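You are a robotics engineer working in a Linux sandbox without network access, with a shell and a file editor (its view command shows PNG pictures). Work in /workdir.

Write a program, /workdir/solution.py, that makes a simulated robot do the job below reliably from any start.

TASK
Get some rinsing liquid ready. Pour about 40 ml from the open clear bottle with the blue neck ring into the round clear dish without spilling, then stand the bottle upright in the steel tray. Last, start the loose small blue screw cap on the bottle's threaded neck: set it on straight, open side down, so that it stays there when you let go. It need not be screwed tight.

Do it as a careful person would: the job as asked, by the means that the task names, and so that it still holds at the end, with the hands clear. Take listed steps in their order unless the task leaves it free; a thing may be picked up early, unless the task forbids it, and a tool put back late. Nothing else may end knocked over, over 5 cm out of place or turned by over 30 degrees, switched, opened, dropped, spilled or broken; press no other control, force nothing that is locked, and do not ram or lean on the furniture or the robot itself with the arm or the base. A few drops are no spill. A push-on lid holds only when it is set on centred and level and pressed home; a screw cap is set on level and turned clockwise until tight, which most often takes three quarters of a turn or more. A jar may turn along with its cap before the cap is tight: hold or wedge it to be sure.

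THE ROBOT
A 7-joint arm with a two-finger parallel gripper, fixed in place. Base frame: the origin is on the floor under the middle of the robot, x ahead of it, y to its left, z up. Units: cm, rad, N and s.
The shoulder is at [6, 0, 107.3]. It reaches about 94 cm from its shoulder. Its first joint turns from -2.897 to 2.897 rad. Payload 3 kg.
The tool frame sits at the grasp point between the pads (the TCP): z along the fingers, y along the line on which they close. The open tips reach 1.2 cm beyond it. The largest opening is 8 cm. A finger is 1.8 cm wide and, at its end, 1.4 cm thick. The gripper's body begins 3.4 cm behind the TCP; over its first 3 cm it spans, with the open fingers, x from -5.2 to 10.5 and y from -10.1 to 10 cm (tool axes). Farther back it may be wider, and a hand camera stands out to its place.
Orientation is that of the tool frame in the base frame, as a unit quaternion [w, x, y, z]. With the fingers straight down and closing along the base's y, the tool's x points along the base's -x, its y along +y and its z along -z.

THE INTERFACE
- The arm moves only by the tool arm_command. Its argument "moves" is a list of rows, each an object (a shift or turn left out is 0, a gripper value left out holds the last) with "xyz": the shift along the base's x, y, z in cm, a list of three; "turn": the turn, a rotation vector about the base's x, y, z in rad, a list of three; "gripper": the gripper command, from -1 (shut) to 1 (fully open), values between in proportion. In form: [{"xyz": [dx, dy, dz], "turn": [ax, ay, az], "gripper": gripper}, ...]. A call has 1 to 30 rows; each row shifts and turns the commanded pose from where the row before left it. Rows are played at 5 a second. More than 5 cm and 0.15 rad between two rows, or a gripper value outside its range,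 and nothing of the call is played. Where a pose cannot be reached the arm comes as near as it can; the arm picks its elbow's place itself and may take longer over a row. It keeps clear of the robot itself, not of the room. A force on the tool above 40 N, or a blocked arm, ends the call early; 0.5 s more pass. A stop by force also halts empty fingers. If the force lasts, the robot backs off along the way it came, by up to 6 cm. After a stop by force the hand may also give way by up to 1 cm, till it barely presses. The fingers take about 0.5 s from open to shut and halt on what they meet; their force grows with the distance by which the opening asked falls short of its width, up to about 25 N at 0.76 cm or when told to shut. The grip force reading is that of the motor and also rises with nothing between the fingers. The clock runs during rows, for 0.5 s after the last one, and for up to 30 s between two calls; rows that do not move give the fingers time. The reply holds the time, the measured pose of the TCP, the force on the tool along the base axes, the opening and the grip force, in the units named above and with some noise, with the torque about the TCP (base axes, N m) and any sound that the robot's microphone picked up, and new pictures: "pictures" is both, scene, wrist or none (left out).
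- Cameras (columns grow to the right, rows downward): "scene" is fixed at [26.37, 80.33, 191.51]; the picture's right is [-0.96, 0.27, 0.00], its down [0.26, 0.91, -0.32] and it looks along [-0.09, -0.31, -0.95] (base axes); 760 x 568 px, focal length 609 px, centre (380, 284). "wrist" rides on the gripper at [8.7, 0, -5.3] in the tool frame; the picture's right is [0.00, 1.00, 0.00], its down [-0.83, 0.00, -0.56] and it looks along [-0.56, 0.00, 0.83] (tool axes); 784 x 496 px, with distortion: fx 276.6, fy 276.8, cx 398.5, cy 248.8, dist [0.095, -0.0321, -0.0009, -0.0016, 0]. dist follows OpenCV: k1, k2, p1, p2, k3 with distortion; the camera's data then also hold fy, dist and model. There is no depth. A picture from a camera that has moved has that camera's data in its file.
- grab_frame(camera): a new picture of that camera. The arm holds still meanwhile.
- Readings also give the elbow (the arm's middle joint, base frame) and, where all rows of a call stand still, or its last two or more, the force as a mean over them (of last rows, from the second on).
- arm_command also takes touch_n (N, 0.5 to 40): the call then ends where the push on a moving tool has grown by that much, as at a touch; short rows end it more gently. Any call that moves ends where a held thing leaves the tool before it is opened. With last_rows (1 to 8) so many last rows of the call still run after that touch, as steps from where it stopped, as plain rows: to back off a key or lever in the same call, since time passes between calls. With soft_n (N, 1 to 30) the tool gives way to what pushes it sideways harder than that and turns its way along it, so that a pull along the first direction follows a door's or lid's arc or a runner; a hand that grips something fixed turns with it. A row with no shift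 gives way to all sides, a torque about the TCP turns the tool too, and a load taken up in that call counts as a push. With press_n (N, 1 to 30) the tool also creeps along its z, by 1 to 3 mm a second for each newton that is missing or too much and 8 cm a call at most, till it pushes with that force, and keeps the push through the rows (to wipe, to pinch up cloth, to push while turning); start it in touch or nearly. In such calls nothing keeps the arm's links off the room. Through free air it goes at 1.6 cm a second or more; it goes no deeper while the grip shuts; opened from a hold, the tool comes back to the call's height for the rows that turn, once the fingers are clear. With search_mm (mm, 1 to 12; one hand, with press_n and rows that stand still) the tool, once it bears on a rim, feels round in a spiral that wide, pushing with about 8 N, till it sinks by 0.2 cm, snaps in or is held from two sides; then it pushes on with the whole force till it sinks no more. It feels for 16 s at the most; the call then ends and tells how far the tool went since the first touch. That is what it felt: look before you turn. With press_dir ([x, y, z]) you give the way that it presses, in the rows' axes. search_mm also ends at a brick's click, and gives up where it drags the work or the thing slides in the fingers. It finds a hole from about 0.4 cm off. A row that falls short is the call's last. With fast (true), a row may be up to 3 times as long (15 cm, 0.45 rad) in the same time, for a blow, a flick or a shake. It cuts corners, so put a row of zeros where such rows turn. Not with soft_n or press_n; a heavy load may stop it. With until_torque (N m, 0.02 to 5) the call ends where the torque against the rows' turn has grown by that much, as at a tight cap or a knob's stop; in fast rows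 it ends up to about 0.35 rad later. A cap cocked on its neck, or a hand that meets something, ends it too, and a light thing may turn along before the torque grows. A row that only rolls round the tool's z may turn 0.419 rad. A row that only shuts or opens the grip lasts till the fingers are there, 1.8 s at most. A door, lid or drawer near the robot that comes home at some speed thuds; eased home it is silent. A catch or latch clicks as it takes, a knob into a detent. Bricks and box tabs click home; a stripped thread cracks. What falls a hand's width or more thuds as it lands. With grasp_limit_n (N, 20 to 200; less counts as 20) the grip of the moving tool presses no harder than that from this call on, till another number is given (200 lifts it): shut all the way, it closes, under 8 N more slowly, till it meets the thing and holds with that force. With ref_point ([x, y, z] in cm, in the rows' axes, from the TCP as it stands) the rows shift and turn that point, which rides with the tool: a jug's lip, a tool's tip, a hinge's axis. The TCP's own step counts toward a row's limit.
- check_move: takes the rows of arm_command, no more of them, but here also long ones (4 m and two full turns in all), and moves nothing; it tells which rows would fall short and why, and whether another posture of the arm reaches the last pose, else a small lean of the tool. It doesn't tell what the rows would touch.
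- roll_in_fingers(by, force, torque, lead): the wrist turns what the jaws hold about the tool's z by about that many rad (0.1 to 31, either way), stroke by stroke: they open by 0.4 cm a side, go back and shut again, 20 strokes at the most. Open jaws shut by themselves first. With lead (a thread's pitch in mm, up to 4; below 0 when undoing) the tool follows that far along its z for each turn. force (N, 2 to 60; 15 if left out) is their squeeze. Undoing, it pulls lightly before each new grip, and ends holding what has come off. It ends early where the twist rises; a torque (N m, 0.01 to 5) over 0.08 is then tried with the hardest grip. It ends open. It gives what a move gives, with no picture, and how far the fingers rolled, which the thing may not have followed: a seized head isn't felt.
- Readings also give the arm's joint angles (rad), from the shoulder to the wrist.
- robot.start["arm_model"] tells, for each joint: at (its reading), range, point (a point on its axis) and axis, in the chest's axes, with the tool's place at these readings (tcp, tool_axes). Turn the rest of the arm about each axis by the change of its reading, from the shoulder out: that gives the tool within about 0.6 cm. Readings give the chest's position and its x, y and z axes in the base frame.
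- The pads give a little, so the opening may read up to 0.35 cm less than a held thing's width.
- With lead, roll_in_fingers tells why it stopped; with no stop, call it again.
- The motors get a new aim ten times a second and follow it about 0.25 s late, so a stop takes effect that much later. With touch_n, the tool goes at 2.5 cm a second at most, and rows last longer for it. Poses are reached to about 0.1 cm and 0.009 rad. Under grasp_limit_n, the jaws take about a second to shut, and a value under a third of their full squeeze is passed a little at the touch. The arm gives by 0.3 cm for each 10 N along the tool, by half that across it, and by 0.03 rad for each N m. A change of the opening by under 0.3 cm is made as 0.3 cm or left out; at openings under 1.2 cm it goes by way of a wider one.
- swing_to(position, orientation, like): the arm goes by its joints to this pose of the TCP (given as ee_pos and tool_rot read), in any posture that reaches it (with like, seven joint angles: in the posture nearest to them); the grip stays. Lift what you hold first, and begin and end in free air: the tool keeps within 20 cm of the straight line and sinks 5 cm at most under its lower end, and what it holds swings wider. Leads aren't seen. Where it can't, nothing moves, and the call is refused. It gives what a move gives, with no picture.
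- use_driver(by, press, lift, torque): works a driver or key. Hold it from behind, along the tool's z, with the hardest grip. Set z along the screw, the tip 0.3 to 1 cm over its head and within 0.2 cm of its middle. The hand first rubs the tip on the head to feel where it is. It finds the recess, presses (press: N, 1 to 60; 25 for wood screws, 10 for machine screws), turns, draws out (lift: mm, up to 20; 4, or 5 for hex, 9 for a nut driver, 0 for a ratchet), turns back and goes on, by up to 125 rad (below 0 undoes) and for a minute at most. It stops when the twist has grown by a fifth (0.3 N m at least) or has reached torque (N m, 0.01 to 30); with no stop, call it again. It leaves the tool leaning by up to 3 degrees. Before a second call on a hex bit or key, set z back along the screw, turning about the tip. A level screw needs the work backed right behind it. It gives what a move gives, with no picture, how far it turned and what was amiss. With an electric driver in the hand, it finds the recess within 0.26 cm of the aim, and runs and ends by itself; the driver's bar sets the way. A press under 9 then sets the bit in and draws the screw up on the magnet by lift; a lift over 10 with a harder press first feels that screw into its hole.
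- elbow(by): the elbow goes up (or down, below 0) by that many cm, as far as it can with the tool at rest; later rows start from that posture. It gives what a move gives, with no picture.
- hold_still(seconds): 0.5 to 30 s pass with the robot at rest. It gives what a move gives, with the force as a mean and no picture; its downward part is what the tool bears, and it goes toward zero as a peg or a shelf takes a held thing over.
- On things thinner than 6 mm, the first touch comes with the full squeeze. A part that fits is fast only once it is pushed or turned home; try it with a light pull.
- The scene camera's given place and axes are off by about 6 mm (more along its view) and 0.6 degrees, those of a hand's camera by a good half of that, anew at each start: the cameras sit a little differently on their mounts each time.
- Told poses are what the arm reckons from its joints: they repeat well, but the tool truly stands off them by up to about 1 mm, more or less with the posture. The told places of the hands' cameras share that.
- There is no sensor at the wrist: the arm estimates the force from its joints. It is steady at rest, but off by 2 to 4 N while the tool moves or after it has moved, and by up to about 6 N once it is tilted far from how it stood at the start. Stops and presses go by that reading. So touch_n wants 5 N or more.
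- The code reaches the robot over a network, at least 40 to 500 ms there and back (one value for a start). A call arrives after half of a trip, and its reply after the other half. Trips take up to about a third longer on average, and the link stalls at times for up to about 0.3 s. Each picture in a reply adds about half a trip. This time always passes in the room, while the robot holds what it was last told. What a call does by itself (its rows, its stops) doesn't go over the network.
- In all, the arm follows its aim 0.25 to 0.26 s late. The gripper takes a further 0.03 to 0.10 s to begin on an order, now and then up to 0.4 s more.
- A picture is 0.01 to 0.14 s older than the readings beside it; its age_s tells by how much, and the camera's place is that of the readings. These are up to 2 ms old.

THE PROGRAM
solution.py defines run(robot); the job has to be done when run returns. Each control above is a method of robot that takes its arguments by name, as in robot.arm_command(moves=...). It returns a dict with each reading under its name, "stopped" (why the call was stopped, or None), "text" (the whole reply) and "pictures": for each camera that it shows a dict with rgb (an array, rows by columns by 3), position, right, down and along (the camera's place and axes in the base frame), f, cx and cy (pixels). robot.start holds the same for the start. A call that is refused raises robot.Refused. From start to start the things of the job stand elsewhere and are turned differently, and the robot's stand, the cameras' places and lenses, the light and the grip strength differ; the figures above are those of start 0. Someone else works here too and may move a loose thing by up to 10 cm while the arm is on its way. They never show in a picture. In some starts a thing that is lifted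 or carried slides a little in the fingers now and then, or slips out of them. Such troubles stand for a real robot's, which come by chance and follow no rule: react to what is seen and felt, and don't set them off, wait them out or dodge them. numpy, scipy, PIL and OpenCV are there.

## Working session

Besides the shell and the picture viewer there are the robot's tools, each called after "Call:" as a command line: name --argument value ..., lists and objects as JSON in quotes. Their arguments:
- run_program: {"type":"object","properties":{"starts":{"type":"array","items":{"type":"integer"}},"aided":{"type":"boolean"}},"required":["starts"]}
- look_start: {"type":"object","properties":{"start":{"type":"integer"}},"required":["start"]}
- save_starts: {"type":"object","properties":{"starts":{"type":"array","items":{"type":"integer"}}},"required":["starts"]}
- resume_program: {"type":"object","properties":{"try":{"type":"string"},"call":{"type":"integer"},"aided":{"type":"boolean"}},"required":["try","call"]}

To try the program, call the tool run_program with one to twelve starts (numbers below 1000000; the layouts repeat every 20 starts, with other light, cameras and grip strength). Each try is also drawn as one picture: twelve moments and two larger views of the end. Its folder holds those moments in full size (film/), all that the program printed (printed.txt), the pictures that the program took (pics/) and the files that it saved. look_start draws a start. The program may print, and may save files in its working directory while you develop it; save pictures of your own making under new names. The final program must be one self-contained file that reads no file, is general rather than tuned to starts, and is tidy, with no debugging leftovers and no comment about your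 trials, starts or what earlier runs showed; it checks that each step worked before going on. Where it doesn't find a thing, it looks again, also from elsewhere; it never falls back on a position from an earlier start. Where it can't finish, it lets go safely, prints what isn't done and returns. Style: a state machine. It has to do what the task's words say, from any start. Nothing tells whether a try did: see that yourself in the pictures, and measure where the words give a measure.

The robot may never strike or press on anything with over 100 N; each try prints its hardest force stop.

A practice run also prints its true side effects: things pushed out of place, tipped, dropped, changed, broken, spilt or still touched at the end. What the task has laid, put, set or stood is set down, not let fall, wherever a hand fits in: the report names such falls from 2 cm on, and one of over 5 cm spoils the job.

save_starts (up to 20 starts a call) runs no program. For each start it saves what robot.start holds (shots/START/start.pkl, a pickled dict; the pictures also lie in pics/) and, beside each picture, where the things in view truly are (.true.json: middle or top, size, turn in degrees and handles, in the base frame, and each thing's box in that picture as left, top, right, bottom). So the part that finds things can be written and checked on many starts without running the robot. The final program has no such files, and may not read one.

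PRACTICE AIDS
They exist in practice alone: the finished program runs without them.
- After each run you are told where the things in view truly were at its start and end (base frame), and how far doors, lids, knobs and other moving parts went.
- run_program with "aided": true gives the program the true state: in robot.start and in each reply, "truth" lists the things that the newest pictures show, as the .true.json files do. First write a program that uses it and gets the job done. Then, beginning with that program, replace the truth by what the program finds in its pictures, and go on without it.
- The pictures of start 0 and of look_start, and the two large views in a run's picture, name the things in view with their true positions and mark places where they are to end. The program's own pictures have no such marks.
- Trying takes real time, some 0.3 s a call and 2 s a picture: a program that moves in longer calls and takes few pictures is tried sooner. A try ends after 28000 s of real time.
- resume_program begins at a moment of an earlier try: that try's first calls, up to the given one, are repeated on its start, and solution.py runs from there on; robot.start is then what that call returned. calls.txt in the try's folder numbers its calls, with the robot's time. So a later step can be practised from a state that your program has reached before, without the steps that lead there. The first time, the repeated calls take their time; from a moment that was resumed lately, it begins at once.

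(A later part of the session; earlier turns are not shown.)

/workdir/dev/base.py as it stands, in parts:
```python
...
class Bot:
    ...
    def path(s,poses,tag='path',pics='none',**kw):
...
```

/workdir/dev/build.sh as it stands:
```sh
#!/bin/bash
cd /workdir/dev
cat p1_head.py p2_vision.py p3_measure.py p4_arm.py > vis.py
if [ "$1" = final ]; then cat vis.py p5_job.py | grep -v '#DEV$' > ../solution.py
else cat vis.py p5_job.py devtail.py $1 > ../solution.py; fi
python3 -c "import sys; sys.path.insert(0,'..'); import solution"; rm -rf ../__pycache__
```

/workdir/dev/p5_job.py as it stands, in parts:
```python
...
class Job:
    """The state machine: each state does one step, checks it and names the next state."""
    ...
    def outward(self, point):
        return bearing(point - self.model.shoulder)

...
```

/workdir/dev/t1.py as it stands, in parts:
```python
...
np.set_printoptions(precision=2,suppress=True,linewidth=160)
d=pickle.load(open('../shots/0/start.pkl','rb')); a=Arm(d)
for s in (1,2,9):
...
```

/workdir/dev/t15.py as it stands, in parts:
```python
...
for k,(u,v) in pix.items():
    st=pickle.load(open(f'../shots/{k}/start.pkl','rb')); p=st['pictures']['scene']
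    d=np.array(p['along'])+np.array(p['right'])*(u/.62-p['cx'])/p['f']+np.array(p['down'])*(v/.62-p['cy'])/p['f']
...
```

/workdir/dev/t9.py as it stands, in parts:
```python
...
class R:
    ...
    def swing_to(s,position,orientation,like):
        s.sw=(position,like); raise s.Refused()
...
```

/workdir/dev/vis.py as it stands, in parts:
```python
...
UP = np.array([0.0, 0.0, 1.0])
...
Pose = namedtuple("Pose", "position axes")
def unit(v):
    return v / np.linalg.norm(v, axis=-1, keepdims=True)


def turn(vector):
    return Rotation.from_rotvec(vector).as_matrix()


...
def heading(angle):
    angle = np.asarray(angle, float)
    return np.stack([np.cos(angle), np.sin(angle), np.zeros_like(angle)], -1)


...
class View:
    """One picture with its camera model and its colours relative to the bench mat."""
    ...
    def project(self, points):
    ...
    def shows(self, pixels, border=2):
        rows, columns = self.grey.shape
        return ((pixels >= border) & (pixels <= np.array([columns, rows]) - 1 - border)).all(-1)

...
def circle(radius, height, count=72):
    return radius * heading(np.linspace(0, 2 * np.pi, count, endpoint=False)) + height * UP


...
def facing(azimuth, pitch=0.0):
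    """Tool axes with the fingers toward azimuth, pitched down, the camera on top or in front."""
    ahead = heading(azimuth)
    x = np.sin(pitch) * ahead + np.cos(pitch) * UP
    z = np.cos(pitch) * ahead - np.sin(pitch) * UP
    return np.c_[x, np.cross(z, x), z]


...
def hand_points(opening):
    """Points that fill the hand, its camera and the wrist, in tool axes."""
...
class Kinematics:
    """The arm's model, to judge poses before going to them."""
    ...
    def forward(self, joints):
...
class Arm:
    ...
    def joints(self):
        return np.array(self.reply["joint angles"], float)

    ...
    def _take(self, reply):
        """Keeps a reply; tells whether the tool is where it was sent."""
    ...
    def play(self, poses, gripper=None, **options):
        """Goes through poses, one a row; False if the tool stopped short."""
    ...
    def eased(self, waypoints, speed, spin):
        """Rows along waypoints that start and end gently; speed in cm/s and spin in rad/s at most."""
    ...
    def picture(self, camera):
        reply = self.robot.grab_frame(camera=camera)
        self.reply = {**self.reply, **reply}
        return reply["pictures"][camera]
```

```bash
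cd /workdir/dev && cat > t16.py <<'EOF'
import pickle,sys,numpy as np
sys.path.insert(0,'..')
from vis import *
import matplotlib
EOF
python3 t16.py; cat > t16.py <<'EOF'
import pickle,sys,numpy as np
sys.path.insert(0,'..')
from vis import *
np.set_printoptions(precision=1,suppress=True,linewidth=170)
st=pickle.load(open(f'../shots/0/start.pkl','rb')); m=Kinematics(st)
J=[[0.916,-0.777,0.733,2.053,0.494,1.703,1.557],[0.96,-0.75,0.71,2.06,0.47,1.69,1.59],[-0.01,-1.4,0.73,1.9,1.03,2.26,0.96],[-0.24,-1.46,0.71,1.81,1.16,2.35,0.86],
[0.95,-0.84,0.82,2.31,0.58,1.5,1.52],[0.96,-0.83,0.93,2.48,0.66,1.31,1.5],[0.59,-1.12,1.03,2.45,0.89,1.53,1.17],[0.25,-1.56,1.01,2.4,1.14,1.93,0.91],
[1.19,-0.56,0.76,2.16,0.38,1.42,1.81],[0.7,-0.92,1.09,2.36,0.79,1.4,1.38],[0.28,-1.42,1.08,2.31,1.12,1.82,1.02],[-0.04,-1.72,0.99,2.27,1.29,2.11,0.8],
[1.11,-0.56,0.74,1.96,0.36,1.61,1.79],[0.773,-0.773,0.885,1.937,0.579,1.728,1.593]]
for k in (1,12,13,15,18,22,23,25,31,41,47,52): J.append(pickle.load(open(f'../shots/{k}/start.pkl','rb'))['joint angles'])
img=np.full((900,1400,3),255,np.uint8)
def P(p): return (int(400+p[0]*8),int(600-p[1]*8))
def Q(p): return (int(1100+p[0]*8),int(800-(p[2]-80)*8))
for i,j in enumerate(J):
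    pose,pts,ax=m.forward(np.array(j))
    base=pts[4]-ax[4]*38.4
    chain=[pts[0],pts[2],pts[3],base,pts[4],pts[6],pose.position]
    print(i,'j3',pts[2],'elbow',pts[3],'fa0',base,'wrist',pts[4],'j7',pts[6])
    c=(0,0,255) if i<14 else (0,160,0)
    for a,b in zip(chain,chain[1:]):
        cv2.line(img,P(a),P(b),c,1); cv2.line(img,Q(a),Q(b),c,1)
cv2.circle(img,P([-16.5,18]),24,(0,0,0),2)
for x in range(-40,41,10): cv2.putText(img,str(x),P([x,-30]),0,0.5,(0,0,0))
for y in range(-20,61,10): cv2.putText(img,str(y),P([-45,y]),0,0.5,(0,0,0))
cv2.imwrite('../pics/v.png',img)
EOF
python3 t16.py
```

```text
0 j3 [ -7.5 -17.6 129.8] elbow [ -9.2 -10.7 134.1] fa0 [-13.1 -11.6 141.3] wrist [-12.6  26.4 146.4] j7 [-12.5  35.2 135.7]
1 j3 [ -6.3 -17.6 130.4] elbow [ -8.1 -10.8 134.7] fa0 [-11.8 -11.7 142. ] wrist [-12.1  26.5 146.3] j7 [-12.2  35.2 135.6]
2 j3 [-25.1   0.3 112.7] elbow [-24.    5.8 118.7] fa0 [-31.4   7.7 122. ] wrist [-14.3  31.7 146.6] j7 [ -9.2  39.  135.9]
3 j3 [-24.5   7.5 110.8] elbow [-22.6  12.5 117. ] fa0 [-29.8  15.6 119.4] wrist [-12.2  36.4 146.5] j7 [ -6.5  43.1 135.8]
4 j3 [ -7.7 -19.1 128.4] elbow [-10.4 -12.6 132.6] fa0 [-14.9 -11.8 139.5] wrist [-13.   26.4 136.6] j7 [-12.6  35.2 125.9]
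5 j3 [ -7.4 -19.1 128.6] elbow [-10.9 -12.6 132.3] fa0 [-15.8 -10.5 138.5] wrist [-13.   26.5 128.5] j7 [-12.3  35.2 117.8]
6 j3 [-17.6 -15.8 121.1] elbow [-20.   -8.9 124.9] fa0 [-25.8  -6.2 130.1] wrist [-10.8  29.1 128.6] j7 [ -7.4  37.2 117.9]
7 j3 [-24.6  -7.8 107.6] elbow [-26.3  -1.  112. ] fa0 [-32.9   2.6 115.3] wrist [-10.8  30.9 128.8] j7 [ -5.5  37.9 118.1]
8 j3 [ -0.2 -15.6 134.1] elbow [ -3.6  -8.8 137.2] fa0 [ -6.9  -8.4 144.8] wrist [-15.8  28.5 139. ] j7 [-17.9  37.1 128.3]
9 j3 [-13.2 -16.2 126.4] elbow [-16.2  -9.1 129.5] fa0 [-21.8  -7.1 135.1] wrist [-14.9  30.1 128.6] j7 [-13.2  38.8 117.9]
10 j3 [-24.   -8.6 112. ] elbow [-25.5  -1.5 115.9] fa0 [-32.2   1.7 119.4] wrist [-12.6  33.4 128.7] j7 [ -8.1  40.8 118. ]
11 j3 [-25.2   1.3 102.6] elbow [-25.6   8.2 107.1] fa0 [-32.1  12.9 109. ] wrist [ -9.1  36.5 128.6] j7 [ -2.9  42.8 117.9]
12 j3 [ -1.5 -15.  134.1] elbow [ -4.1  -7.9 137.3] fa0 [ -7.   -8.9 145. ] wrist [-15.1  28.6 146.6] j7 [-16.9  37.3 135.9]
13 j3 [ -9.8 -15.4 129.9] elbow [-11.6  -8.2 133.6] fa0 [-16.1  -9.4 140.4] wrist [-16.9  28.5 146.4] j7 [-17.1  37.3 135.7]
14 j3 [ -0.5  -6.1 137.6] elbow [ -0.2   1.9 139.3] fa0 [ -1.7   4.  147.2] wrist [  2.7  41.1 138.4] j7 [  3.7  49.9 127.8]
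15 j3 [  7.3  -7.6 137.9] elbow [  4.2  -0.2 139.9] fa0 [  3.6   0.1 148.1] wrist [-10.6  35.7 145.8] j7 [-13.9  43.9 135.1]
16 j3 [  1.4 -12.5 135.9] elbow [  0.8  -4.9 139.1] fa0 [ -0.6  -3.6 147.2] wrist [ -0.2  34.3 141. ] j7 [ -0.1  43.1 130.3]
17 j3 [ -2.3  -8.1 136.7] elbow [ -2.7  -0.1 138.8] fa0 [ -4.9   0.5 146.7] wrist [ -3.5  38.8 144.5] j7 [ -3.1  47.6 133.8]
18 j3 [  6.1  -5.8 138.3] elbow [  3.    1.7 139.8] fa0 [  2.1   2.5 147.9] wrist [-11.9  37.9 143. ] j7 [-15.2  46.1 132.3]
19 j3 [  3.8  -6.8 138.1] elbow [  1.4   0.9 139.6] fa0 [ -0.1   2.  147.7] wrist [ -9.9  38.5 140.8] j7 [-12.2  46.9 130.1]
20 j3 [-17.4  -2.  128.4] elbow [-13.8   3.8 133. ] fa0 [-15.8   7.3 140.2] wrist [ 15.8  29.  138.6] j7 [ 23.1  34.  128. ]
21 j3 [  2.4 -11.  136.7] elbow [  1.3  -3.4 139.4] fa0 [ -0.2  -1.1 147.2] wrist [ -1.8  35.7 136.1] j7 [ -2.2  44.5 125.4]
22 j3 [  5.8  -6.2 138.3] elbow [  2.8   1.4 139.8] fa0 [  1.6   2.9 147.8] wrist [-10.8  38.2 139.4] j7 [-13.8  46.5 128.7]
23 j3 [ -1.8  -4.  137.6] elbow [ -2.    4.1 138.7] fa0 [ -4.    4.5 146.7] wrist [ -3.2  42.9 145.1] j7 [ -3.   51.7 134.4]
24 j3 [  4.4 -14.9 135.1] elbow [  2.5  -7.8 138.8] fa0 [  0.9  -6.1 146.7] wrist [ -4.6  30.8 137.5] j7 [ -5.8  39.5 126.8]
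25 j3 [  1.4 -16.  134.1] elbow [  0.2  -8.9 138.2] fa0 [ -1.5  -8.8 146.3] wrist [ -3.4  29.5 145.6] j7 [ -3.9  38.3 134.9]Traceback (most recent call last):
  File "/workdir/dev/t16.py", line 4, in <module>
    import matplotlib
ModuleNotFoundError: No module named 'matplotlib'
```

View /workdir/pics/v.png

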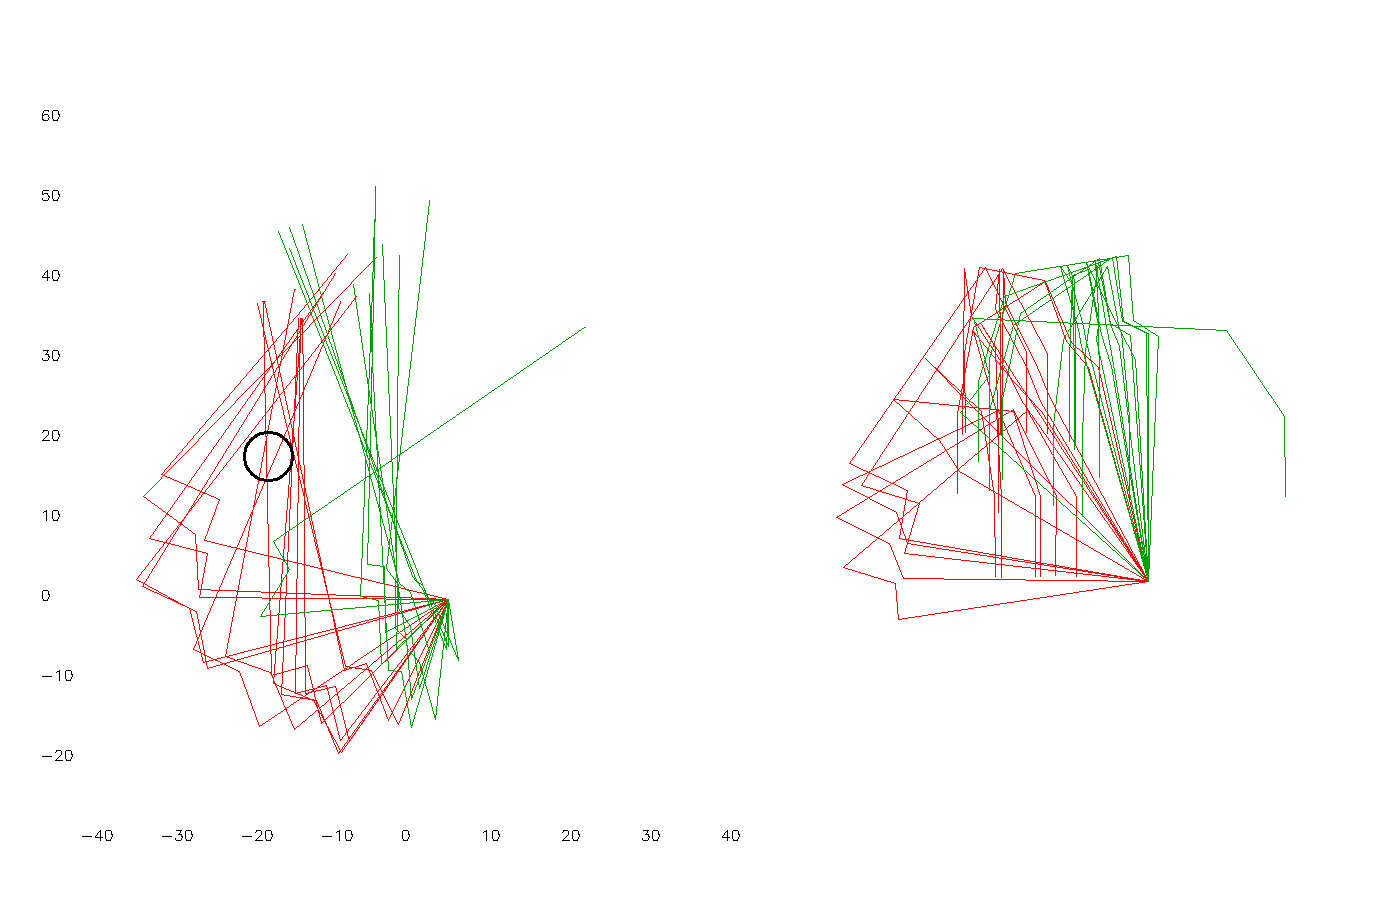

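```bash
cd /workdir/dev && cat > e5.py <<'EOF'

def run(robot):
    np.set_printoptions(precision=2,suppress=True,linewidth=170)
    j=Job(robot); arm=j.arm
    import pickle
    pics=[]
    def tryswing(label,pose,like=None):
        x,y,z,w=Rotation.from_matrix(pose.axes).as_quat()
        kw={} if like is None else dict(like=list(map(float,like)))
        try:
            rep=robot.swing_to(position=pose.position.tolist(),orientation=[w,x,y,z],**kw)
            arm.aim=pose; ok=arm._take(rep)
            print(label,'OK',ok,arm.joints,rep['time_s']); return True
        except robot.Refused as e:
            print(label,'REFUSED',e); return False
    for p,az,pitch in (([30,35,135],-2.75,0.6),([30,30,140],-2.9,0.3),([32,20,145],3.14,0.1),([32,20,145],3.14,-0.1),([12,42,145],-2.4,0.2)):
        if tryswing('look',Pose(np.array(p,float),facing(az,pitch))): pics.append(arm.picture('wrist'))
    pickle.dump(pics,open('post.pkl','wb'))
EOF
./build.sh e5.py
```

```text
(no output)
```

Call:
run_program --starts '[20]' --aided true

```text
start 20: the program ran to its end; ended at 13 s after 10 calls; force stops 0; side effects: none; picture: runs/017_start20/film.png
truly, at the start (base frame, cm): alcohol bottle middle [26.5, 78.0, 93.4], turned -134.0 degrees; rinsing dish middle [44.3, 67.2, 88.0], turned -74.0 degrees; steel parts tray top [-1.6, 65.6, 86.3], turned 97.0 degrees; lid middle [12.0, 65.0, 86.8], turned 0.0 degrees
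truly, at the end (base frame, cm): alcohol bottle middle [26.5, 78.0, 93.4], turned -134.0 degrees; rinsing dish middle [44.3, 67.2, 88.0], turned -74.0 degrees; steel parts tray top [-1.6, 65.6, 86.3], turned 97.0 degrees; lid middle [12.0, 65.0, 86.8], turned 0.0 degrees
look OK True [0.61 0.26 0.15 1.1  0.6  2.63 0.79] 2.7
look OK True [0.21 0.22 0.41 1.24 0.99 2.75 1.15] 4.9
look OK True [-0.    0.05  0.25  1.47  1.36  2.89  1.4 ] 7.1
look OK True [-0.01  0.02  0.25  1.65  1.57  2.9   1.55] 9.0
look OK True [0.85 0.42 0.35 0.97 1.4  2.75 1.62] 11.9
```

```bash
cd /workdir/dev && cat > t17.py <<'EOF'
import pickle,sys,numpy as np
sys.path.insert(0,'..')
from vis import *
pics=pickle.load(open('../runs/017_start20/post.pkl','rb'))
ims=[]
for p in pics[1:]:
    v=View(p); im=np.array(p['rgb'])[:,:,::-1].copy()
    for z in range(80,181,10):
        q=v.project(np.array([-16.3,18,z]))
        if v.shows(q): cv2.circle(im,tuple(map(int,q)),2,(0,0,255),-1); cv2.putText(im,str(z),tuple(map(int,q+[8,4])),0,0.4,(0,0,255))
    ims.append(im)
cv2.imwrite('../pics/v.png',np.vstack([np.hstack(ims[:2]),np.hstack(ims[2:4])]))
EOF
python3 t17.py
```

```text
(no output)
```

View /workdir/pics/v.png

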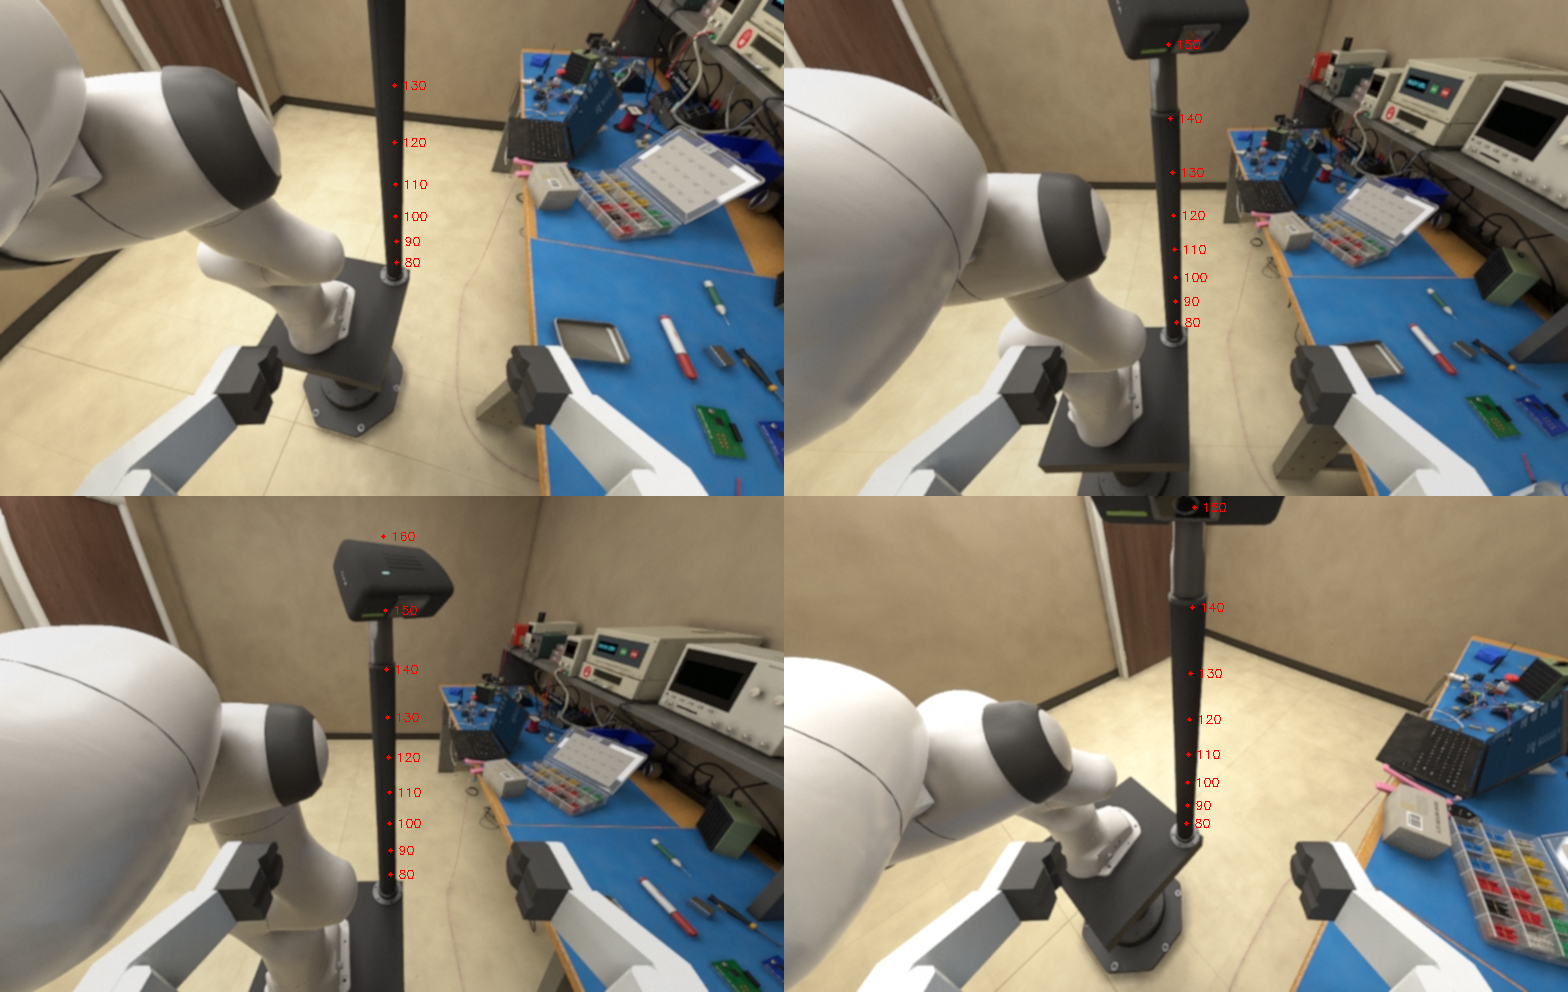

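```bash
cd /workdir/dev && cat > e5.py <<'EOF'

def run(robot):
    np.set_printoptions(precision=2,suppress=True,linewidth=170)
    j=Job(robot); arm=j.arm
    def tryswing(label,like):
        like=np.array(like,float)
        pose=j.model.forward(like)[0]
        x,y,z,w=Rotation.from_matrix(pose.axes).as_quat()
        try:
            rep=robot.swing_to(position=pose.position.tolist(),orientation=[w,x,y,z],like=like.tolist())
            arm.aim=pose; ok=arm._take(rep)
            print(label,'OK',ok,arm.joints,arm.pose.position,rep['time_s']); return True
        except robot.Refused as e:
            print(label,'REFUSED',like,e); return False
    mast=np.array([-16.3,17.5,0]); home=arm.pose
    for a in np.radians([100,125,150,175,200,215]):
        p=mast+27*heading(a)+120*UP
        pose=Pose(p,turn(UP*(j.outward(p)-j.outward(home.position)))@home.axes)
        ok=arm.play(arm.eased([pose],15,0.6))
        print(ok,arm.pose.position,arm.joints,arm.reply['elbow'],arm.reply['ft_force'],arm.reply['time_s'])
    q=arm.joints
    up=np.array([q[0],0,q[2],0.45,0,2.4,q[6]])
    tryswing('half',(q+up)/2)
    tryswing('up',up)
    up2=np.array([0.8,0,0,0.45,0,2.4,0])
    tryswing('turn',up2)
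    tryswing('down',[0.8,0,0,1.7,0,1.5,0])
EOF
./build.sh e5.py
```

```text
(no output)
```

Call:
run_program --starts '[0,4,35]' --aided true

```text
start 0: the program ran to its end; ended at 23 s after 10 calls; force stops 0; side effects: none; picture: runs/018_start0/film.png
truly, at the start (base frame, cm): alcohol bottle middle [26.5, 78.0, 93.4], turned -134.0 degrees; rinsing dish middle [44.3, 67.2, 88.0], turned -74.0 degrees; steel parts tray top [-1.6, 65.6, 86.3], turned 97.0 degrees; lid middle [12.0, 65.0, 86.8], turned 0.0 degrees
truly, at the end (base frame, cm): alcohol bottle middle [26.5, 78.0, 93.4], turned -134.0 degrees; rinsing dish middle [44.3, 67.2, 88.0], turned -74.0 degrees; steel parts tray top [-1.6, 65.6, 86.3], turned 97.0 degrees; lid middle [12.0, 65.0, 86.8], turned 0.0 degrees
truly, parts that move: carton lid turns from 0 (shut) to 120 (open) degrees: -0 at the start, -0 to -0 on the way, -0 at the end
True [-20.97  44.13 120.  ] [ 0.38 -0.95  1.14  1.83  0.85  1.75  1.42] [-18.82, -1.9, 128.49] [0.4, 2.2, 0.2] 2.8
True [-31.78  39.61 119.97] [ 0.48 -0.96  1.2   1.72  0.9   1.78  1.43] [-19.09, -4.4, 127.79] [-0.9, 1.5, 0.4] 5.0
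True [-39.68  30.9  119.98] [ 0.67 -0.99  1.2   1.7   0.93  1.8   1.43] [-18.17, -9.3, 127.18] [2.5, 0.6, 0.0] 7.2
True [-43.2   19.84 120.  ] [ 0.92 -1.04  1.14  1.77  0.94  1.83  1.39] [-15.39, -15.81, 126.21] [-0.9, -0.3, 0.2] 9.5
True [-41.64   8.29 120.01] [ 1.22 -1.14  1.02  1.92  0.95  1.87  1.3 ] [-9.81, -22.91, 124.4] [1.0, -0.1, -0.6] 11.8
True [-38.35   2.   120.  ] [ 1.4  -1.22  0.93  2.03  0.94  1.92  1.24] [-5.21, -26.5, 122.8] [0.7, 0.5, -2.6] 13.8
half OK True [ 1.39 -0.62  0.93  1.24  0.48  2.17  1.23] [-35.46   3.84 143.93] 16.1
up REFUSED [1.4  0.   0.93 0.45 0.   2.4  1.24] it found no way there; nothing moved
turn OK True [ 1.07 -0.03 -0.25  0.5  -0.01  2.38  0.01] [ 28.2   22.89 159.78] 19.7
down OK True [ 0.98  0.   -0.18  1.7   0.    1.5  -0.  ] [ 44.32  39.46 120.94] 22.7

start 4: the program ran to its end; ended at 20 s after 10 calls; force stops 0; side effects: none; picture: runs/018_start4/film.png
truly, at the start (base frame, cm): alcohol bottle middle [16.0, 70.5, 93.4], turned 170.0 degrees; rinsing dish middle [37.3, 69.0, 88.0], turned 149.0 degrees; steel parts tray top [1.8, 68.6, 86.3], turned 3.0 degrees; lid middle [7.0, 60.0, 86.8], turned 0.0 degrees
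truly, at the end (base frame, cm): alcohol bottle middle [16.0, 70.5, 93.4], turned 170.0 degrees; rinsing dish middle [37.3, 69.0, 88.0], turned 149.0 degrees; steel parts tray top [1.8, 68.6, 86.3], turned 3.0 degrees; lid middle [7.0, 60.0, 86.8], turned 0.0 degrees
truly, parts that move: carton lid turns from 0 (shut) to 120 (open) degrees: -0 at the start, -0 to -0 on the way, -0 at the end
True [-20.96  44.05 120.01] [ 0.38 -0.96  1.13  1.83  0.86  1.76  1.5 ] [-18.9, -1.89, 128.3] [-1.6, 0.1, -0.4] 2.6
True [-31.73  39.56 120.03] [ 0.48 -0.97  1.2   1.72  0.91  1.78  1.52] [-19.19, -4.5, 127.6] [-0.6, 0.3, -0.4] 4.6
True [-39.6   30.98 120.05] [ 0.66 -0.99  1.2   1.7   0.93  1.81  1.52] [-18.31, -9.2, 127.11] [-1.1, 1.2, 0.1] 6.6
True [-43.13  19.85 120.  ] [ 0.92 -1.05  1.13  1.77  0.95  1.83  1.48] [-15.51, -15.9, 125.99] [-1.2, 1.5, -1.3] 8.5
True [-41.61   8.23 120.03] [ 1.22 -1.15  1.02  1.92  0.95  1.88  1.39] [-9.89, -22.9, 124.3] [0.8, 0.3, -1.1] 10.5
True [-38.38   2.04 119.99] [ 1.4  -1.22  0.94  2.03  0.94  1.93  1.33] [-5.4, -26.51, 122.7] [-3.1, 0.6, 0.2] 12.2
half OK True [ 1.38 -0.62  0.93  1.24  0.48  2.17  1.32] [-35.47   3.88 143.88] 14.2
up REFUSED [1.4  0.   0.94 0.45 0.   2.4  1.33] it found no way there; nothing moved
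turn OK True [ 0.81 -0.04 -0.01  0.53 -0.    2.37 -0.  ] [ 28.25  22.84 159.7 ] 17.1
down OK True [0.76 0.   0.04 1.7  0.   1.5  0.  ] [ 44.34  39.46 120.94] 19.7

start 35: the program ran to its end; ended at 21 s after 10 calls; force stops 0; side effects: none; picture: runs/018_start35/film.png
truly, at the start (base frame, cm): alcohol bottle middle [17.7, 61.0, 93.4], turned 146.0 degrees; rinsing dish middle [54.6, 64.4, 88.0], turned 143.0 degrees; steel parts tray top [5.0, 72.0, 86.3], turned -2.0 degrees; lid middle [7.0, 60.0, 86.8], turned 0.0 degrees
truly, at the end (base frame, cm): alcohol bottle middle [17.7, 61.0, 93.4], turned 146.0 degrees; rinsing dish middle [54.6, 64.4, 88.0], turned 143.0 degrees; steel parts tray top [5.0, 72.0, 86.3], turned -2.0 degrees; lid middle [7.0, 60.0, 86.8], turned 0.0 degrees
True [-20.97  44.09 120.05] [ 0.39 -0.93  1.14  1.83  0.84  1.74  1.5 ] [-18.51, -1.9, 128.79] [0.6, 2.3, -0.3] 2.7
True [-31.75  39.6  120.04] [ 0.49 -0.95  1.21  1.72  0.88  1.77  1.51] [-18.81, -4.4, 128.1] [1.8, 0.3, 0.3] 4.7
True [-39.66  30.94 120.01] [ 0.67 -0.97  1.21  1.7   0.91  1.79  1.51] [-17.91, -9.21, 127.6] [-0.3, 1.4, -1.6] 6.8
True [-43.15  19.77 120.03] [ 0.93 -1.03  1.14  1.77  0.93  1.82  1.46] [-15.09, -15.82, 126.58] [-0.7, -0.2, 0.6] 8.9
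True [-41.63   8.22 119.96] [ 1.24 -1.12  1.03  1.93  0.93  1.86  1.38] [-9.41, -22.8, 124.9] [-0.1, 1.2, -0.7] 10.9
True [-38.39   1.99 119.98] [ 1.42 -1.2   0.94  2.03  0.93  1.91  1.32] [-4.79, -26.38, 123.3] [1.7, 0.8, -1.7] 12.8
half OK True [ 1.4  -0.62  0.94  1.24  0.48  2.16  1.31] [-35.71   3.5  143.85] 14.9
up REFUSED [1.42 0.   0.94 0.45 0.   2.4  1.32] it found no way there; nothing moved
turn OK True [ 1.05 -0.05 -0.22  0.53 -0.03  2.37  0.01] [ 28.17  22.81 159.73] 18.0
down OK True [ 0.96  0.   -0.17  1.7   0.    1.5  -0.  ] [ 44.28  39.46 120.99] 20.8
```

```bash
cd /workdir/dev && cat > t18.py <<'EOF'
import pickle,sys,numpy as np
sys.path.insert(0,'..')
from vis import *
np.set_printoptions(precision=2,suppress=True,linewidth=170)
st=pickle.load(open(f'../shots/0/start.pkl','rb')); m=Kinematics(st)
H=hand_points(8.0)[::5]
def gap(q):
    pose,pts,ax=m.forward(q)
    chain=[pts[0],pts[2],pts[3],pts[4]-ax[4]*38.4,pts[4],pts[6]]
    arm=np.vstack([np.linspace(a,b,12) for a,b in zip(chain,chain[1:])])
    hand=pose.position+H@pose.axes.T
    def d(p):
        head=np.linalg.norm(p-[-15,18,153],axis=1)-9
        post=np.hypot(np.hypot(p[:,0]+16.3,p[:,1]-17.5),np.maximum(p[:,2]-150,0))-2.3
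        return np.minimum(head,post).min()
    return min(d(arm)-7,d(hand)),pose.position
def path(*qs):
    qs=[np.array(q,float) for q in qs]
    for a,b in zip(qs,qs[1:]):
        r=[gap(a+t*(b-a)) for t in np.linspace(0,1,31)]
        P=np.array([x[1] for x in r]); d=unit(P[-1]-P[0]); off=np.linalg.norm(np.cross(P-P[0],d),axis=1)
        print('  gap %.1f bow %.1f sink %.1f'%(min(x[0] for x in r),off.max(),min(P[0,2],P[-1,2])-P[:,2].min()),P[-1],'top',P[:,2].max())
    print()
q0=[1.4,-1.22,0.93,2.03,0.94,1.92,1.24]
path(q0,[1.39,-0.62,0.93,1.24,0.48,2.17,1.23],[0.8,0,0,0.5,0,2.4,0])
path(q0,[1.4,-0.6,0.9,0.7,0.5,2.4,1.0],[0.8,0,0,0.5,0,2.4,0],[0.8,0,0,1.7,0,1.5,0])
path(q0,[1.4,-0.7,0.9,0.6,0.5,2.4,1.0],[0.8,-0.3,0,0.6,0,2.4,0],[0.8,0,0,1.7,0,1.5,0])
path(q0,[1.4,-0.8,0.7,0.8,0.5,2.4,1.0],[0.8,-0.2,0,0.8,0,2.4,0],[0.8,0,0,1.7,0,1.5,0])
path(q0,[1.2,-0.9,0.3,1.3,0.3,2.2,0.5],[0.8,-0.3,0,1.7,0,1.5,0])
path(q0,[1.0,-1.0,0.2,1.5,0.3,2.0,0.5],[0.8,-0.3,0,1.9,0,1.5,0])
path(q0,[0.8,-0.8,0,2.0,0,1.8,0.5])
path(q0,[1.2,-1.0,0.2,1.3,0.3,2.2,0.5],[0.6,-0.7,0,1.5,0,1.8,0.2],[0.8,-0.3,0,1.9,0,1.5,0])
EOF
python3 t18.py
```

```text
  gap 8.9 bow 3.0 sink 0.0 [-35.42   3.76 143.85] top 143.85484389019203
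  gap -8.5 bow 15.2 sink 0.0 [ 28.93  23.63 158.56] top 159.31007987715898

  gap 15.0 bow 6.4 sink 0.0 [-29.22  -9.71 154.3 ] top 154.3048474237356
  gap -0.1 bow 15.5 sink 0.0 [ 28.93  23.63 158.56] top 162.65875006064044
  gap 12.6 bow 6.8 sink 0.0 [ 44.3   39.44 120.95] top 158.55775747950844

  gap 15.0 bow 6.6 sink 0.0 [-29.09 -16.9  153.76] top 153.76162027889507
  gap 2.9 bow 13.9 sink 0.0 [ 19.1   13.51 164.09] top 165.15745351119816
  gap 11.6 bow 9.4 sink 0.0 [ 44.3   39.44 120.95] top 164.09159252167296

  gap 15.0 bow 5.1 sink 0.0 [-27.15 -12.03 153.72] top 153.71995492670456
  gap -0.6 bow 13.6 sink 0.0 [ 25.73  20.32 157.01] top 161.45688304096763
  gap 11.7 bow 5.9 sink 0.0 [ 44.3   39.44 120.95] top 157.00630376418232

  gap -2.2 bow 5.4 sink 0.0 [-10.86   9.39 156.13] top 156.12909821797078
  gap -4.3 bow 10.2 sink 0.0 [ 39.77  34.78 136.58] top 156.42982751179954

  gap -8.5 bow 7.7 sink 0.0 [ -3.87  13.92 156.23] top 156.22910884753873
  gap -0.8 bow 8.2 sink 0.0 [ 38.62  33.59 126.73] top 156.22910884753873

  gap -12.0 bow 16.1 sink 0.0 [ 25.17  19.75 137.58] top 138.42905019460557

  gap 1.3 bow 6.3 sink 0.0 [ -8.5    4.22 157.59] top 157.58644129621607
  gap 1.7 bow 6.3 sink 0.0 [ 27.43  14.67 156.25] top 158.89591503575986
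  gap 10.8 bow 3.7 sink 0.0 [ 38.62  33.59 126.73] top 156.24655282388647
```

```bash
cd /workdir/dev && python3 - <<'EOF'
exec(open('t18.py').read().split('q0=')[0])
q0=[1.4,-1.22,0.93,2.03,0.94,1.92,1.24]
path(q0,[1.4,-0.8,0.8,0.6,0.5,2.4,1.0],[1.0,-0.7,-0.8,0.7,0,2.4,0],[0.8,0,0,1.7,0,1.5,0])
path(q0,[1.4,-0.9,0.6,0.6,0.5,2.4,1.0],[1.0,-0.6,-0.6,0.8,0,2.4,0],[0.8,-0.2,0,1.8,0,1.5,0])
path(q0,[1.5,-0.9,0.5,0.6,0.0,2.6,0.5],[1.0,-0.6,-0.6,0.9,0,2.2,0],[0.8,-0.2,0,1.8,0,1.5,0])
path(q0,[1.5,-0.8,0.3,0.6,0.0,2.6,0.5],[0.6,-0.3,0,1.4,0,1.8,0])
path(q0,[1.5,-0.8,0.0,0.6,0.0,2.6,0.5],[0.5,-0.2,0,1.5,0,1.8,0])
path(q0,[1.4,-0.8,0.0,0.5,0.0,2.8,0.5],[0.4,-0.2,0,1.5,0,1.8,0])
path(q0,[1.6,-0.7,0.0,0.5,0.0,2.8,0.5],[0.3,-0.2,0,1.5,0,1.8,0])
EOF
```

```text
  gap 15.0 bow 6.3 sink 0.0 [-28.09 -19.47 153.5 ] top 153.49565408667848
  gap 15.3 bow 19.3 sink 0.0 [ 22.39 -22.7  158.76] top 166.31093673714207
  gap 13.4 bow 16.2 sink 0.0 [ 44.3   39.44 120.95] top 160.53950057776626

  gap 15.0 bow 6.6 sink 0.0 [-24.58 -21.04 155.24] top 155.23770622707374
  gap 15.3 bow 14.5 sink 0.0 [ 24.58 -10.38 160.4 ] top 165.77316171050137
  gap 12.3 bow 10.3 sink 0.0 [ 40.89  35.94 126.71] top 160.43279598933503

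  gap 15.0 bow 7.6 sink 0.0 [-10.09 -18.8  157.47] top 157.47072602393257
  gap 17.9 bow 11.7 sink 0.0 [ 29.43  -8.27 161.61] top 165.2678288668303
  gap 12.3 bow 9.2 sink 0.0 [ 40.89  35.94 126.71] top 161.6149001714136

  gap 14.0 bow 8.7 sink 0.0 [ -3.98 -12.44 160.92] top 160.92029267425448
  gap 7.6 bow 17.7 sink 0.0 [ 41.09  24.02 146.7 ] top 163.91807065135956

  gap 10.7 bow 11.1 sink 0.0 [  5.14 -12.13 161.91] top 161.92435015477952
  gap 11.5 bow 18.3 sink 0.0 [ 46.59  22.19 137.81] top 164.00091453481963

  gap 11.1 bow 11.4 sink 0.0 [  3.16 -16.46 158.16] top 158.68522621149174
  gap 11.1 bow 20.0 sink 0.0 [ 48.6   18.03 137.81] top 162.45059593962444

  gap 11.4 bow 11.3 sink 0.0 [  6.34 -11.54 159.58] top 159.8073451840134
  gap 11.0 bow 21.1 sink 0.0 [ 50.19  13.68 137.81] top 162.18576950198104
```

```bash
cd /workdir/dev && cat t13.py replay.py; for r in 012_start2 012_start5; do echo == $r; python3 t13.py $r | cut -c1-170 | head -70; done
```

```text
import pickle,sys,numpy as np
from vis import *
np.set_printoptions(precision=2,suppress=True,linewidth=170)
for run in sys.argv[1:]:
    L=pickle.load(open(f'/workdir/runs/{run}/log.pkl','rb')); print(run)
    for i,l in enumerate(L):
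        s=l.get('state')
        if not s or s['carrying'] is None: continue
        nm={'bottle':'alcohol bottle','cap':'lid'}[s['carrying']]
        t=[t for t in l['truth'] if t['name']==nm]
        if not t: continue
        t=t[0]; tool=Pose(*s['tool']); b=carried(tool,Pose(*s['held']))
        print('  ',i,s['tag'],'true tilt',t.get('tilt'),'yaw',t['yaw'],'mine %.1f'%np.degrees(np.arccos(min(1,b.axes[2,2]))),'centre in tool',(np.array(t['centre'])-tool.position)@tool.axes,t['foot_top_z'])
"""replay a run's log through its own solution.py; dumps per-picture job state to runs/X/states.pkl"""
import pickle,sys,os,io,contextlib,importlib.util,numpy as np
def states(run):
    d=f'/workdir/runs/{run}'
    if os.path.exists(d+'/states.pkl'): return pickle.load(open(d+'/states.pkl','rb'))
    L=pickle.load(open(d+'/log.pkl','rb'))
    if any('state' in l for l in L): return {i:l['state'] for i,l in enumerate(L) if 'state' in l}
    spec=importlib.util.spec_from_file_location('sol',d+'/solution.py'); m=importlib.util.module_from_spec(spec); spec.loader.exec_module(m)
    S={}
    class End(BaseException): pass
    class R:
        class Refused(Exception): pass
        start=L[0]; i=0; tag=''
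        def __getattr__(s,name):
            def f(**k):
                s.i+=1
                if s.i>=len(L) or not L[s.i]['tag'].startswith(name): raise End()
                if name=='grab_frame':
                    S[s.i]=dict(tag=L[s.i]['tag'].split(':')[1],mount=job.mount.correction.copy(),held=None if job.held is None else tuple(job.held),tool=tuple(job.arm.pose),carrying=job.carrying,things={k:tuple(v) for k,v in job.things.items()},opening=job.arm.opening)
                return L[s.i]
            return f
    job=m.Job(R())
    with contextlib.redirect_stdout(io.StringIO()):
        try: job.run()
        except End: print('ended early',file=sys.stderr)
    pickle.dump(S,open(d+'/states.pkl','wb')); return S
== 012_start2
012_start2
   17 grasp_bottle true tilt 1 yaw -85.0 mine 0.0 centre in tool [-0.66 -0.02  0.11] [86.0, 100.8]
   19 pour true tilt 1 yaw -85.0 mine 0.0 centre in tool [-0.63 -0.02  0.11] [88.8, 103.7]
   21 pour true tilt 1 yaw -97.0 mine 0.2 centre in tool [-0.63  0.05  0.05] [88.7, 103.6]
   23 pour true tilt 60 yaw -91.0 mine 59.9 centre in tool [-0.64  0.03  0.13] [90.5, 103.8]
   26 regrip true tilt 0 yaw -99.0 mine 0.0 centre in tool [-0.63  0.05  0.21] [88.8, 103.6]
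   28 regrip true tilt 0 yaw -87.0 mine 0.0 centre in tool [-0.68  0.02  0.14] [88.7, 103.5]
   52 grasp_bottle true tilt 0 yaw -87.0 mine 0.0 centre in tool [-0.68 -0.01  0.04] [86.0, 100.8]
   54 pour true tilt 0 yaw -87.0 mine 0.1 centre in tool [-0.73  0.02  0.03] [88.7, 103.6]
   56 pour true tilt 0 yaw -99.0 mine 0.1 centre in tool [-0.69  0.05  0.1 ] [88.7, 103.6]
   58 pour true tilt 60 yaw -91.0 mine 59.9 centre in tool [-0.63  0.08  0.05] [90.6, 103.9]
   64 pour true tilt 0 yaw -99.0 mine 0.1 centre in tool [-0.66  0.03  0.07] [88.8, 103.6]
   66 regrip true tilt 0 yaw -99.0 mine 0.1 centre in tool [-0.73  0.02  0.01] [88.7, 103.6]
   68 regrip true tilt 0 yaw -87.0 mine 0.2 centre in tool [-0.67  0.08  0.07] [88.7, 103.5]
   92 grasp_bottle true tilt 0 yaw -87.0 mine 0.0 centre in tool [-0.69  0.06  0.04] [86.0, 100.8]
   94 pour true tilt 0 yaw -87.0 mine 0.0 centre in tool [-0.73  0.09  0.08] [88.7, 103.6]
   96 pour true tilt 1 yaw -99.0 mine 0.1 centre in tool [-0.63 -0.03  0.01] [88.7, 103.6]
   98 pour true tilt 60 yaw -91.0 mine 59.8 centre in tool [-0.64  0.01  0.06] [90.5, 103.9]
   104 pour true tilt 0 yaw -99.0 mine 0.0 centre in tool [-0.69 -0.02  0.06] [88.8, 103.6]
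   106 regrip true tilt 0 yaw -99.0 mine 0.0 centre in tool [-0.66 -0.    0.09] [88.8, 103.6]
   108 regrip true tilt 0 yaw -87.0 mine 0.1 centre in tool [-0.69 -0.01  0.07] [88.8, 103.6]
   132 grasp_bottle true tilt 0 yaw -87.0 mine 0.0 centre in tool [-0.65  0.03 -0.04] [86.0, 100.8]
   134 pour true tilt 0 yaw -87.0 mine 0.0 centre in tool [-0.65  0.04 -0.  ] [88.8, 103.6]
   136 pour true tilt 0 yaw -99.0 mine 0.0 centre in tool [-0.65  0.02 -0.06] [88.8, 103.6]
   138 pour true tilt 60 yaw -91.0 mine 59.9 centre in tool [-0.65  0.06 -0.01] [90.7, 104.0]
   144 pour true tilt 0 yaw -99.0 mine 0.1 centre in tool [-0.65  0.02 -0.06] [88.8, 103.6]
   146 stand_bottle true tilt 0 yaw -99.0 mine 0.1 centre in tool [-0.62  0.08 -0.03] [88.7, 103.6]
   148 stand_bottle true tilt 0 yaw -89.0 mine 0.3 centre in tool [-0.62  0.02  0.04] [88.8, 103.6]
   150 stand_bottle true tilt 0 yaw -79.0 mine 0.0 centre in tool [-0.66  0.05 -0.05] [88.8, 103.6]
   168 grasp_cap true tilt 0 yaw 0.0 mine 0.0 centre in tool [-0.05  0.05  0.68] [86.1, 87.7]
   171 view_neck true tilt 1 yaw -21.0 mine 0.2 centre in tool [-0.05  0.04  0.7 ] [109.4, 111.0]
   173 view_neck true tilt 1 yaw -21.0 mine 0.2 centre in tool [ 0.   -0.04  0.74] [102.4, 104.0]
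   175 view_neck true tilt 0 yaw 24.0 mine 0.2 centre in tool [-0.03  0.03  0.81] [102.2, 103.8]
   177 view_neck true tilt 0 yaw 64.0 mine 0.0 centre in tool [-0.12  0.03  0.89] [102.1, 103.8]
   181 set_cap true tilt 0 yaw 64.0 mine 0.0 centre in tool [-0.13  0.08  0.88] [100.6, 102.2]
== 012_start5
012_start5
   18 grasp_bottle true tilt 0 yaw 51.0 mine 0.0 centre in tool [-0.7  -0.    0.08] [86.0, 100.8]
   20 pour true tilt 0 yaw 51.0 mine 0.0 centre in tool [-0.72  0.02  0.04] [88.8, 103.6]
   22 pour true tilt 0 yaw 44.0 mine 0.1 centre in tool [-0.68  0.08  0.03] [88.8, 103.6]
   24 pour true tilt 0 yaw 37.0 mine 0.1 centre in tool [-0.73 -0.02  0.14] [88.8, 103.6]
   26 pour true tilt 59 yaw 61.0 mine 59.8 centre in tool [-0.65  0.02  0.03] [90.2, 104.4]
   29 regrip true tilt 0 yaw 48.0 mine 0.1 centre in tool [-0.83 -0.02  0.13] [88.7, 103.6]
   31 regrip true tilt 0 yaw 55.0 mine 0.1 centre in tool [-0.81 -0.05  0.12] [88.8, 103.6]
   33 regrip true tilt 0 yaw 62.0 mine 0.1 centre in tool [-0.84  0.04  0.2 ] [88.8, 103.7]
   57 grasp_bottle true tilt 1 yaw 79.0 mine 0.0 centre in tool [-0.62  0.05  0.09] [86.0, 100.9]
   59 pour true tilt 1 yaw 79.0 mine 0.1 centre in tool [-0.61  0.    0.04] [88.8, 103.7]
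   61 pour true tilt 0 yaw 71.0 mine 0.1 centre in tool [-0.59  0.03  0.08] [88.8, 103.6]
   63 pour true tilt 1 yaw 64.0 mine 0.2 centre in tool [-0.59  0.    0.06] [88.8, 103.6]
   65 pour true tilt 60 yaw 78.0 mine 60.1 centre in tool [-0.51  0.02  0.  ] [90.4, 104.4]
   71 pour true tilt 1 yaw 64.0 mine 0.0 centre in tool [-0.58  0.04  0.09] [88.8, 103.7]
   73 pour true tilt 58 yaw 74.0 mine 59.9 centre in tool [-0.51  0.02  0.17] [90.0, 104.4]
   76 regrip true tilt 1 yaw 60.0 mine 0.2 centre in tool [-0.62  0.02  0.23] [88.7, 103.7]
   78 regrip true tilt 2 yaw 67.0 mine 0.2 centre in tool [-0.61 -0.03  0.18] [88.6, 103.7]
   80 regrip true tilt 2 yaw 71.0 mine 0.2 centre in tool [-0.64  0.01  0.12] [88.6, 103.6]
   104 grasp_bottle true tilt 0 yaw 71.0 mine 0.0 centre in tool [-0.72  0.08  0.05] [86.0, 100.8]
   106 pour true tilt 0 yaw 71.0 mine 0.1 centre in tool [-0.72  0.05 -0.01] [88.8, 103.6]
   108 pour true tilt 0 yaw 64.0 mine 0.1 centre in tool [-0.69  0.09  0.03] [88.8, 103.6]
   110 pour true tilt 0 yaw 54.0 mine 0.2 centre in tool [-0.71  0.05  0.09] [88.8, 103.6]
   112 pour true tilt 60 yaw 71.0 mine 59.9 centre in tool [-0.64  0.07  0.11] [90.2, 104.4]
   118 pour true tilt 0 yaw 54.0 mine 0.1 centre in tool [-0.74 -0.04  0.13] [88.8, 103.7]
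   120 stand_bottle true tilt 0 yaw 54.0 mine 0.1 centre in tool [-0.71  0.05  0.08] [88.8, 103.6]
   122 stand_bottle true tilt 0 yaw 62.0 mine 0.2 centre in tool [-0.69 -0.02  0.18] [88.8, 103.6]
   124 stand_bottle true tilt 1 yaw 66.0 mine 0.3 centre in tool [-0.72  0.05  0.29] [88.7, 103.7]
   126 stand_bottle true tilt 1 yaw 75.0 mine 0.2 centre in tool [-1.27 -0.03  0.26] [88.1, 103.0]
   144 grasp_cap true tilt 1 yaw 1.0 mine 0.0 centre in tool [ 0.01 -0.05  0.63] [86.1, 87.8]
   147 view_neck true tilt 1 yaw -4.0 mine 0.2 centre in tool [ 0.05 -0.04  0.6 ] [109.5, 111.2]
   149 view_neck true tilt 1 yaw -4.0 mine 0.2 centre in tool [-0.01 -0.01  0.63] [102.4, 104.1]
   151 view_neck true tilt 1 yaw 36.0 mine 0.2 centre in tool [ 0.02 -0.01  0.6 ] [102.3, 103.9]
   153 view_neck true tilt 1 yaw 76.0 mine 0.1 centre in tool [-0.03  0.04  0.61] [102.3, 104.0]
   157 set_cap true tilt 1 yaw 76.0 mine 0.1 centre in tool [-0.01  0.07  0.57] [100.8, 102.4]
```

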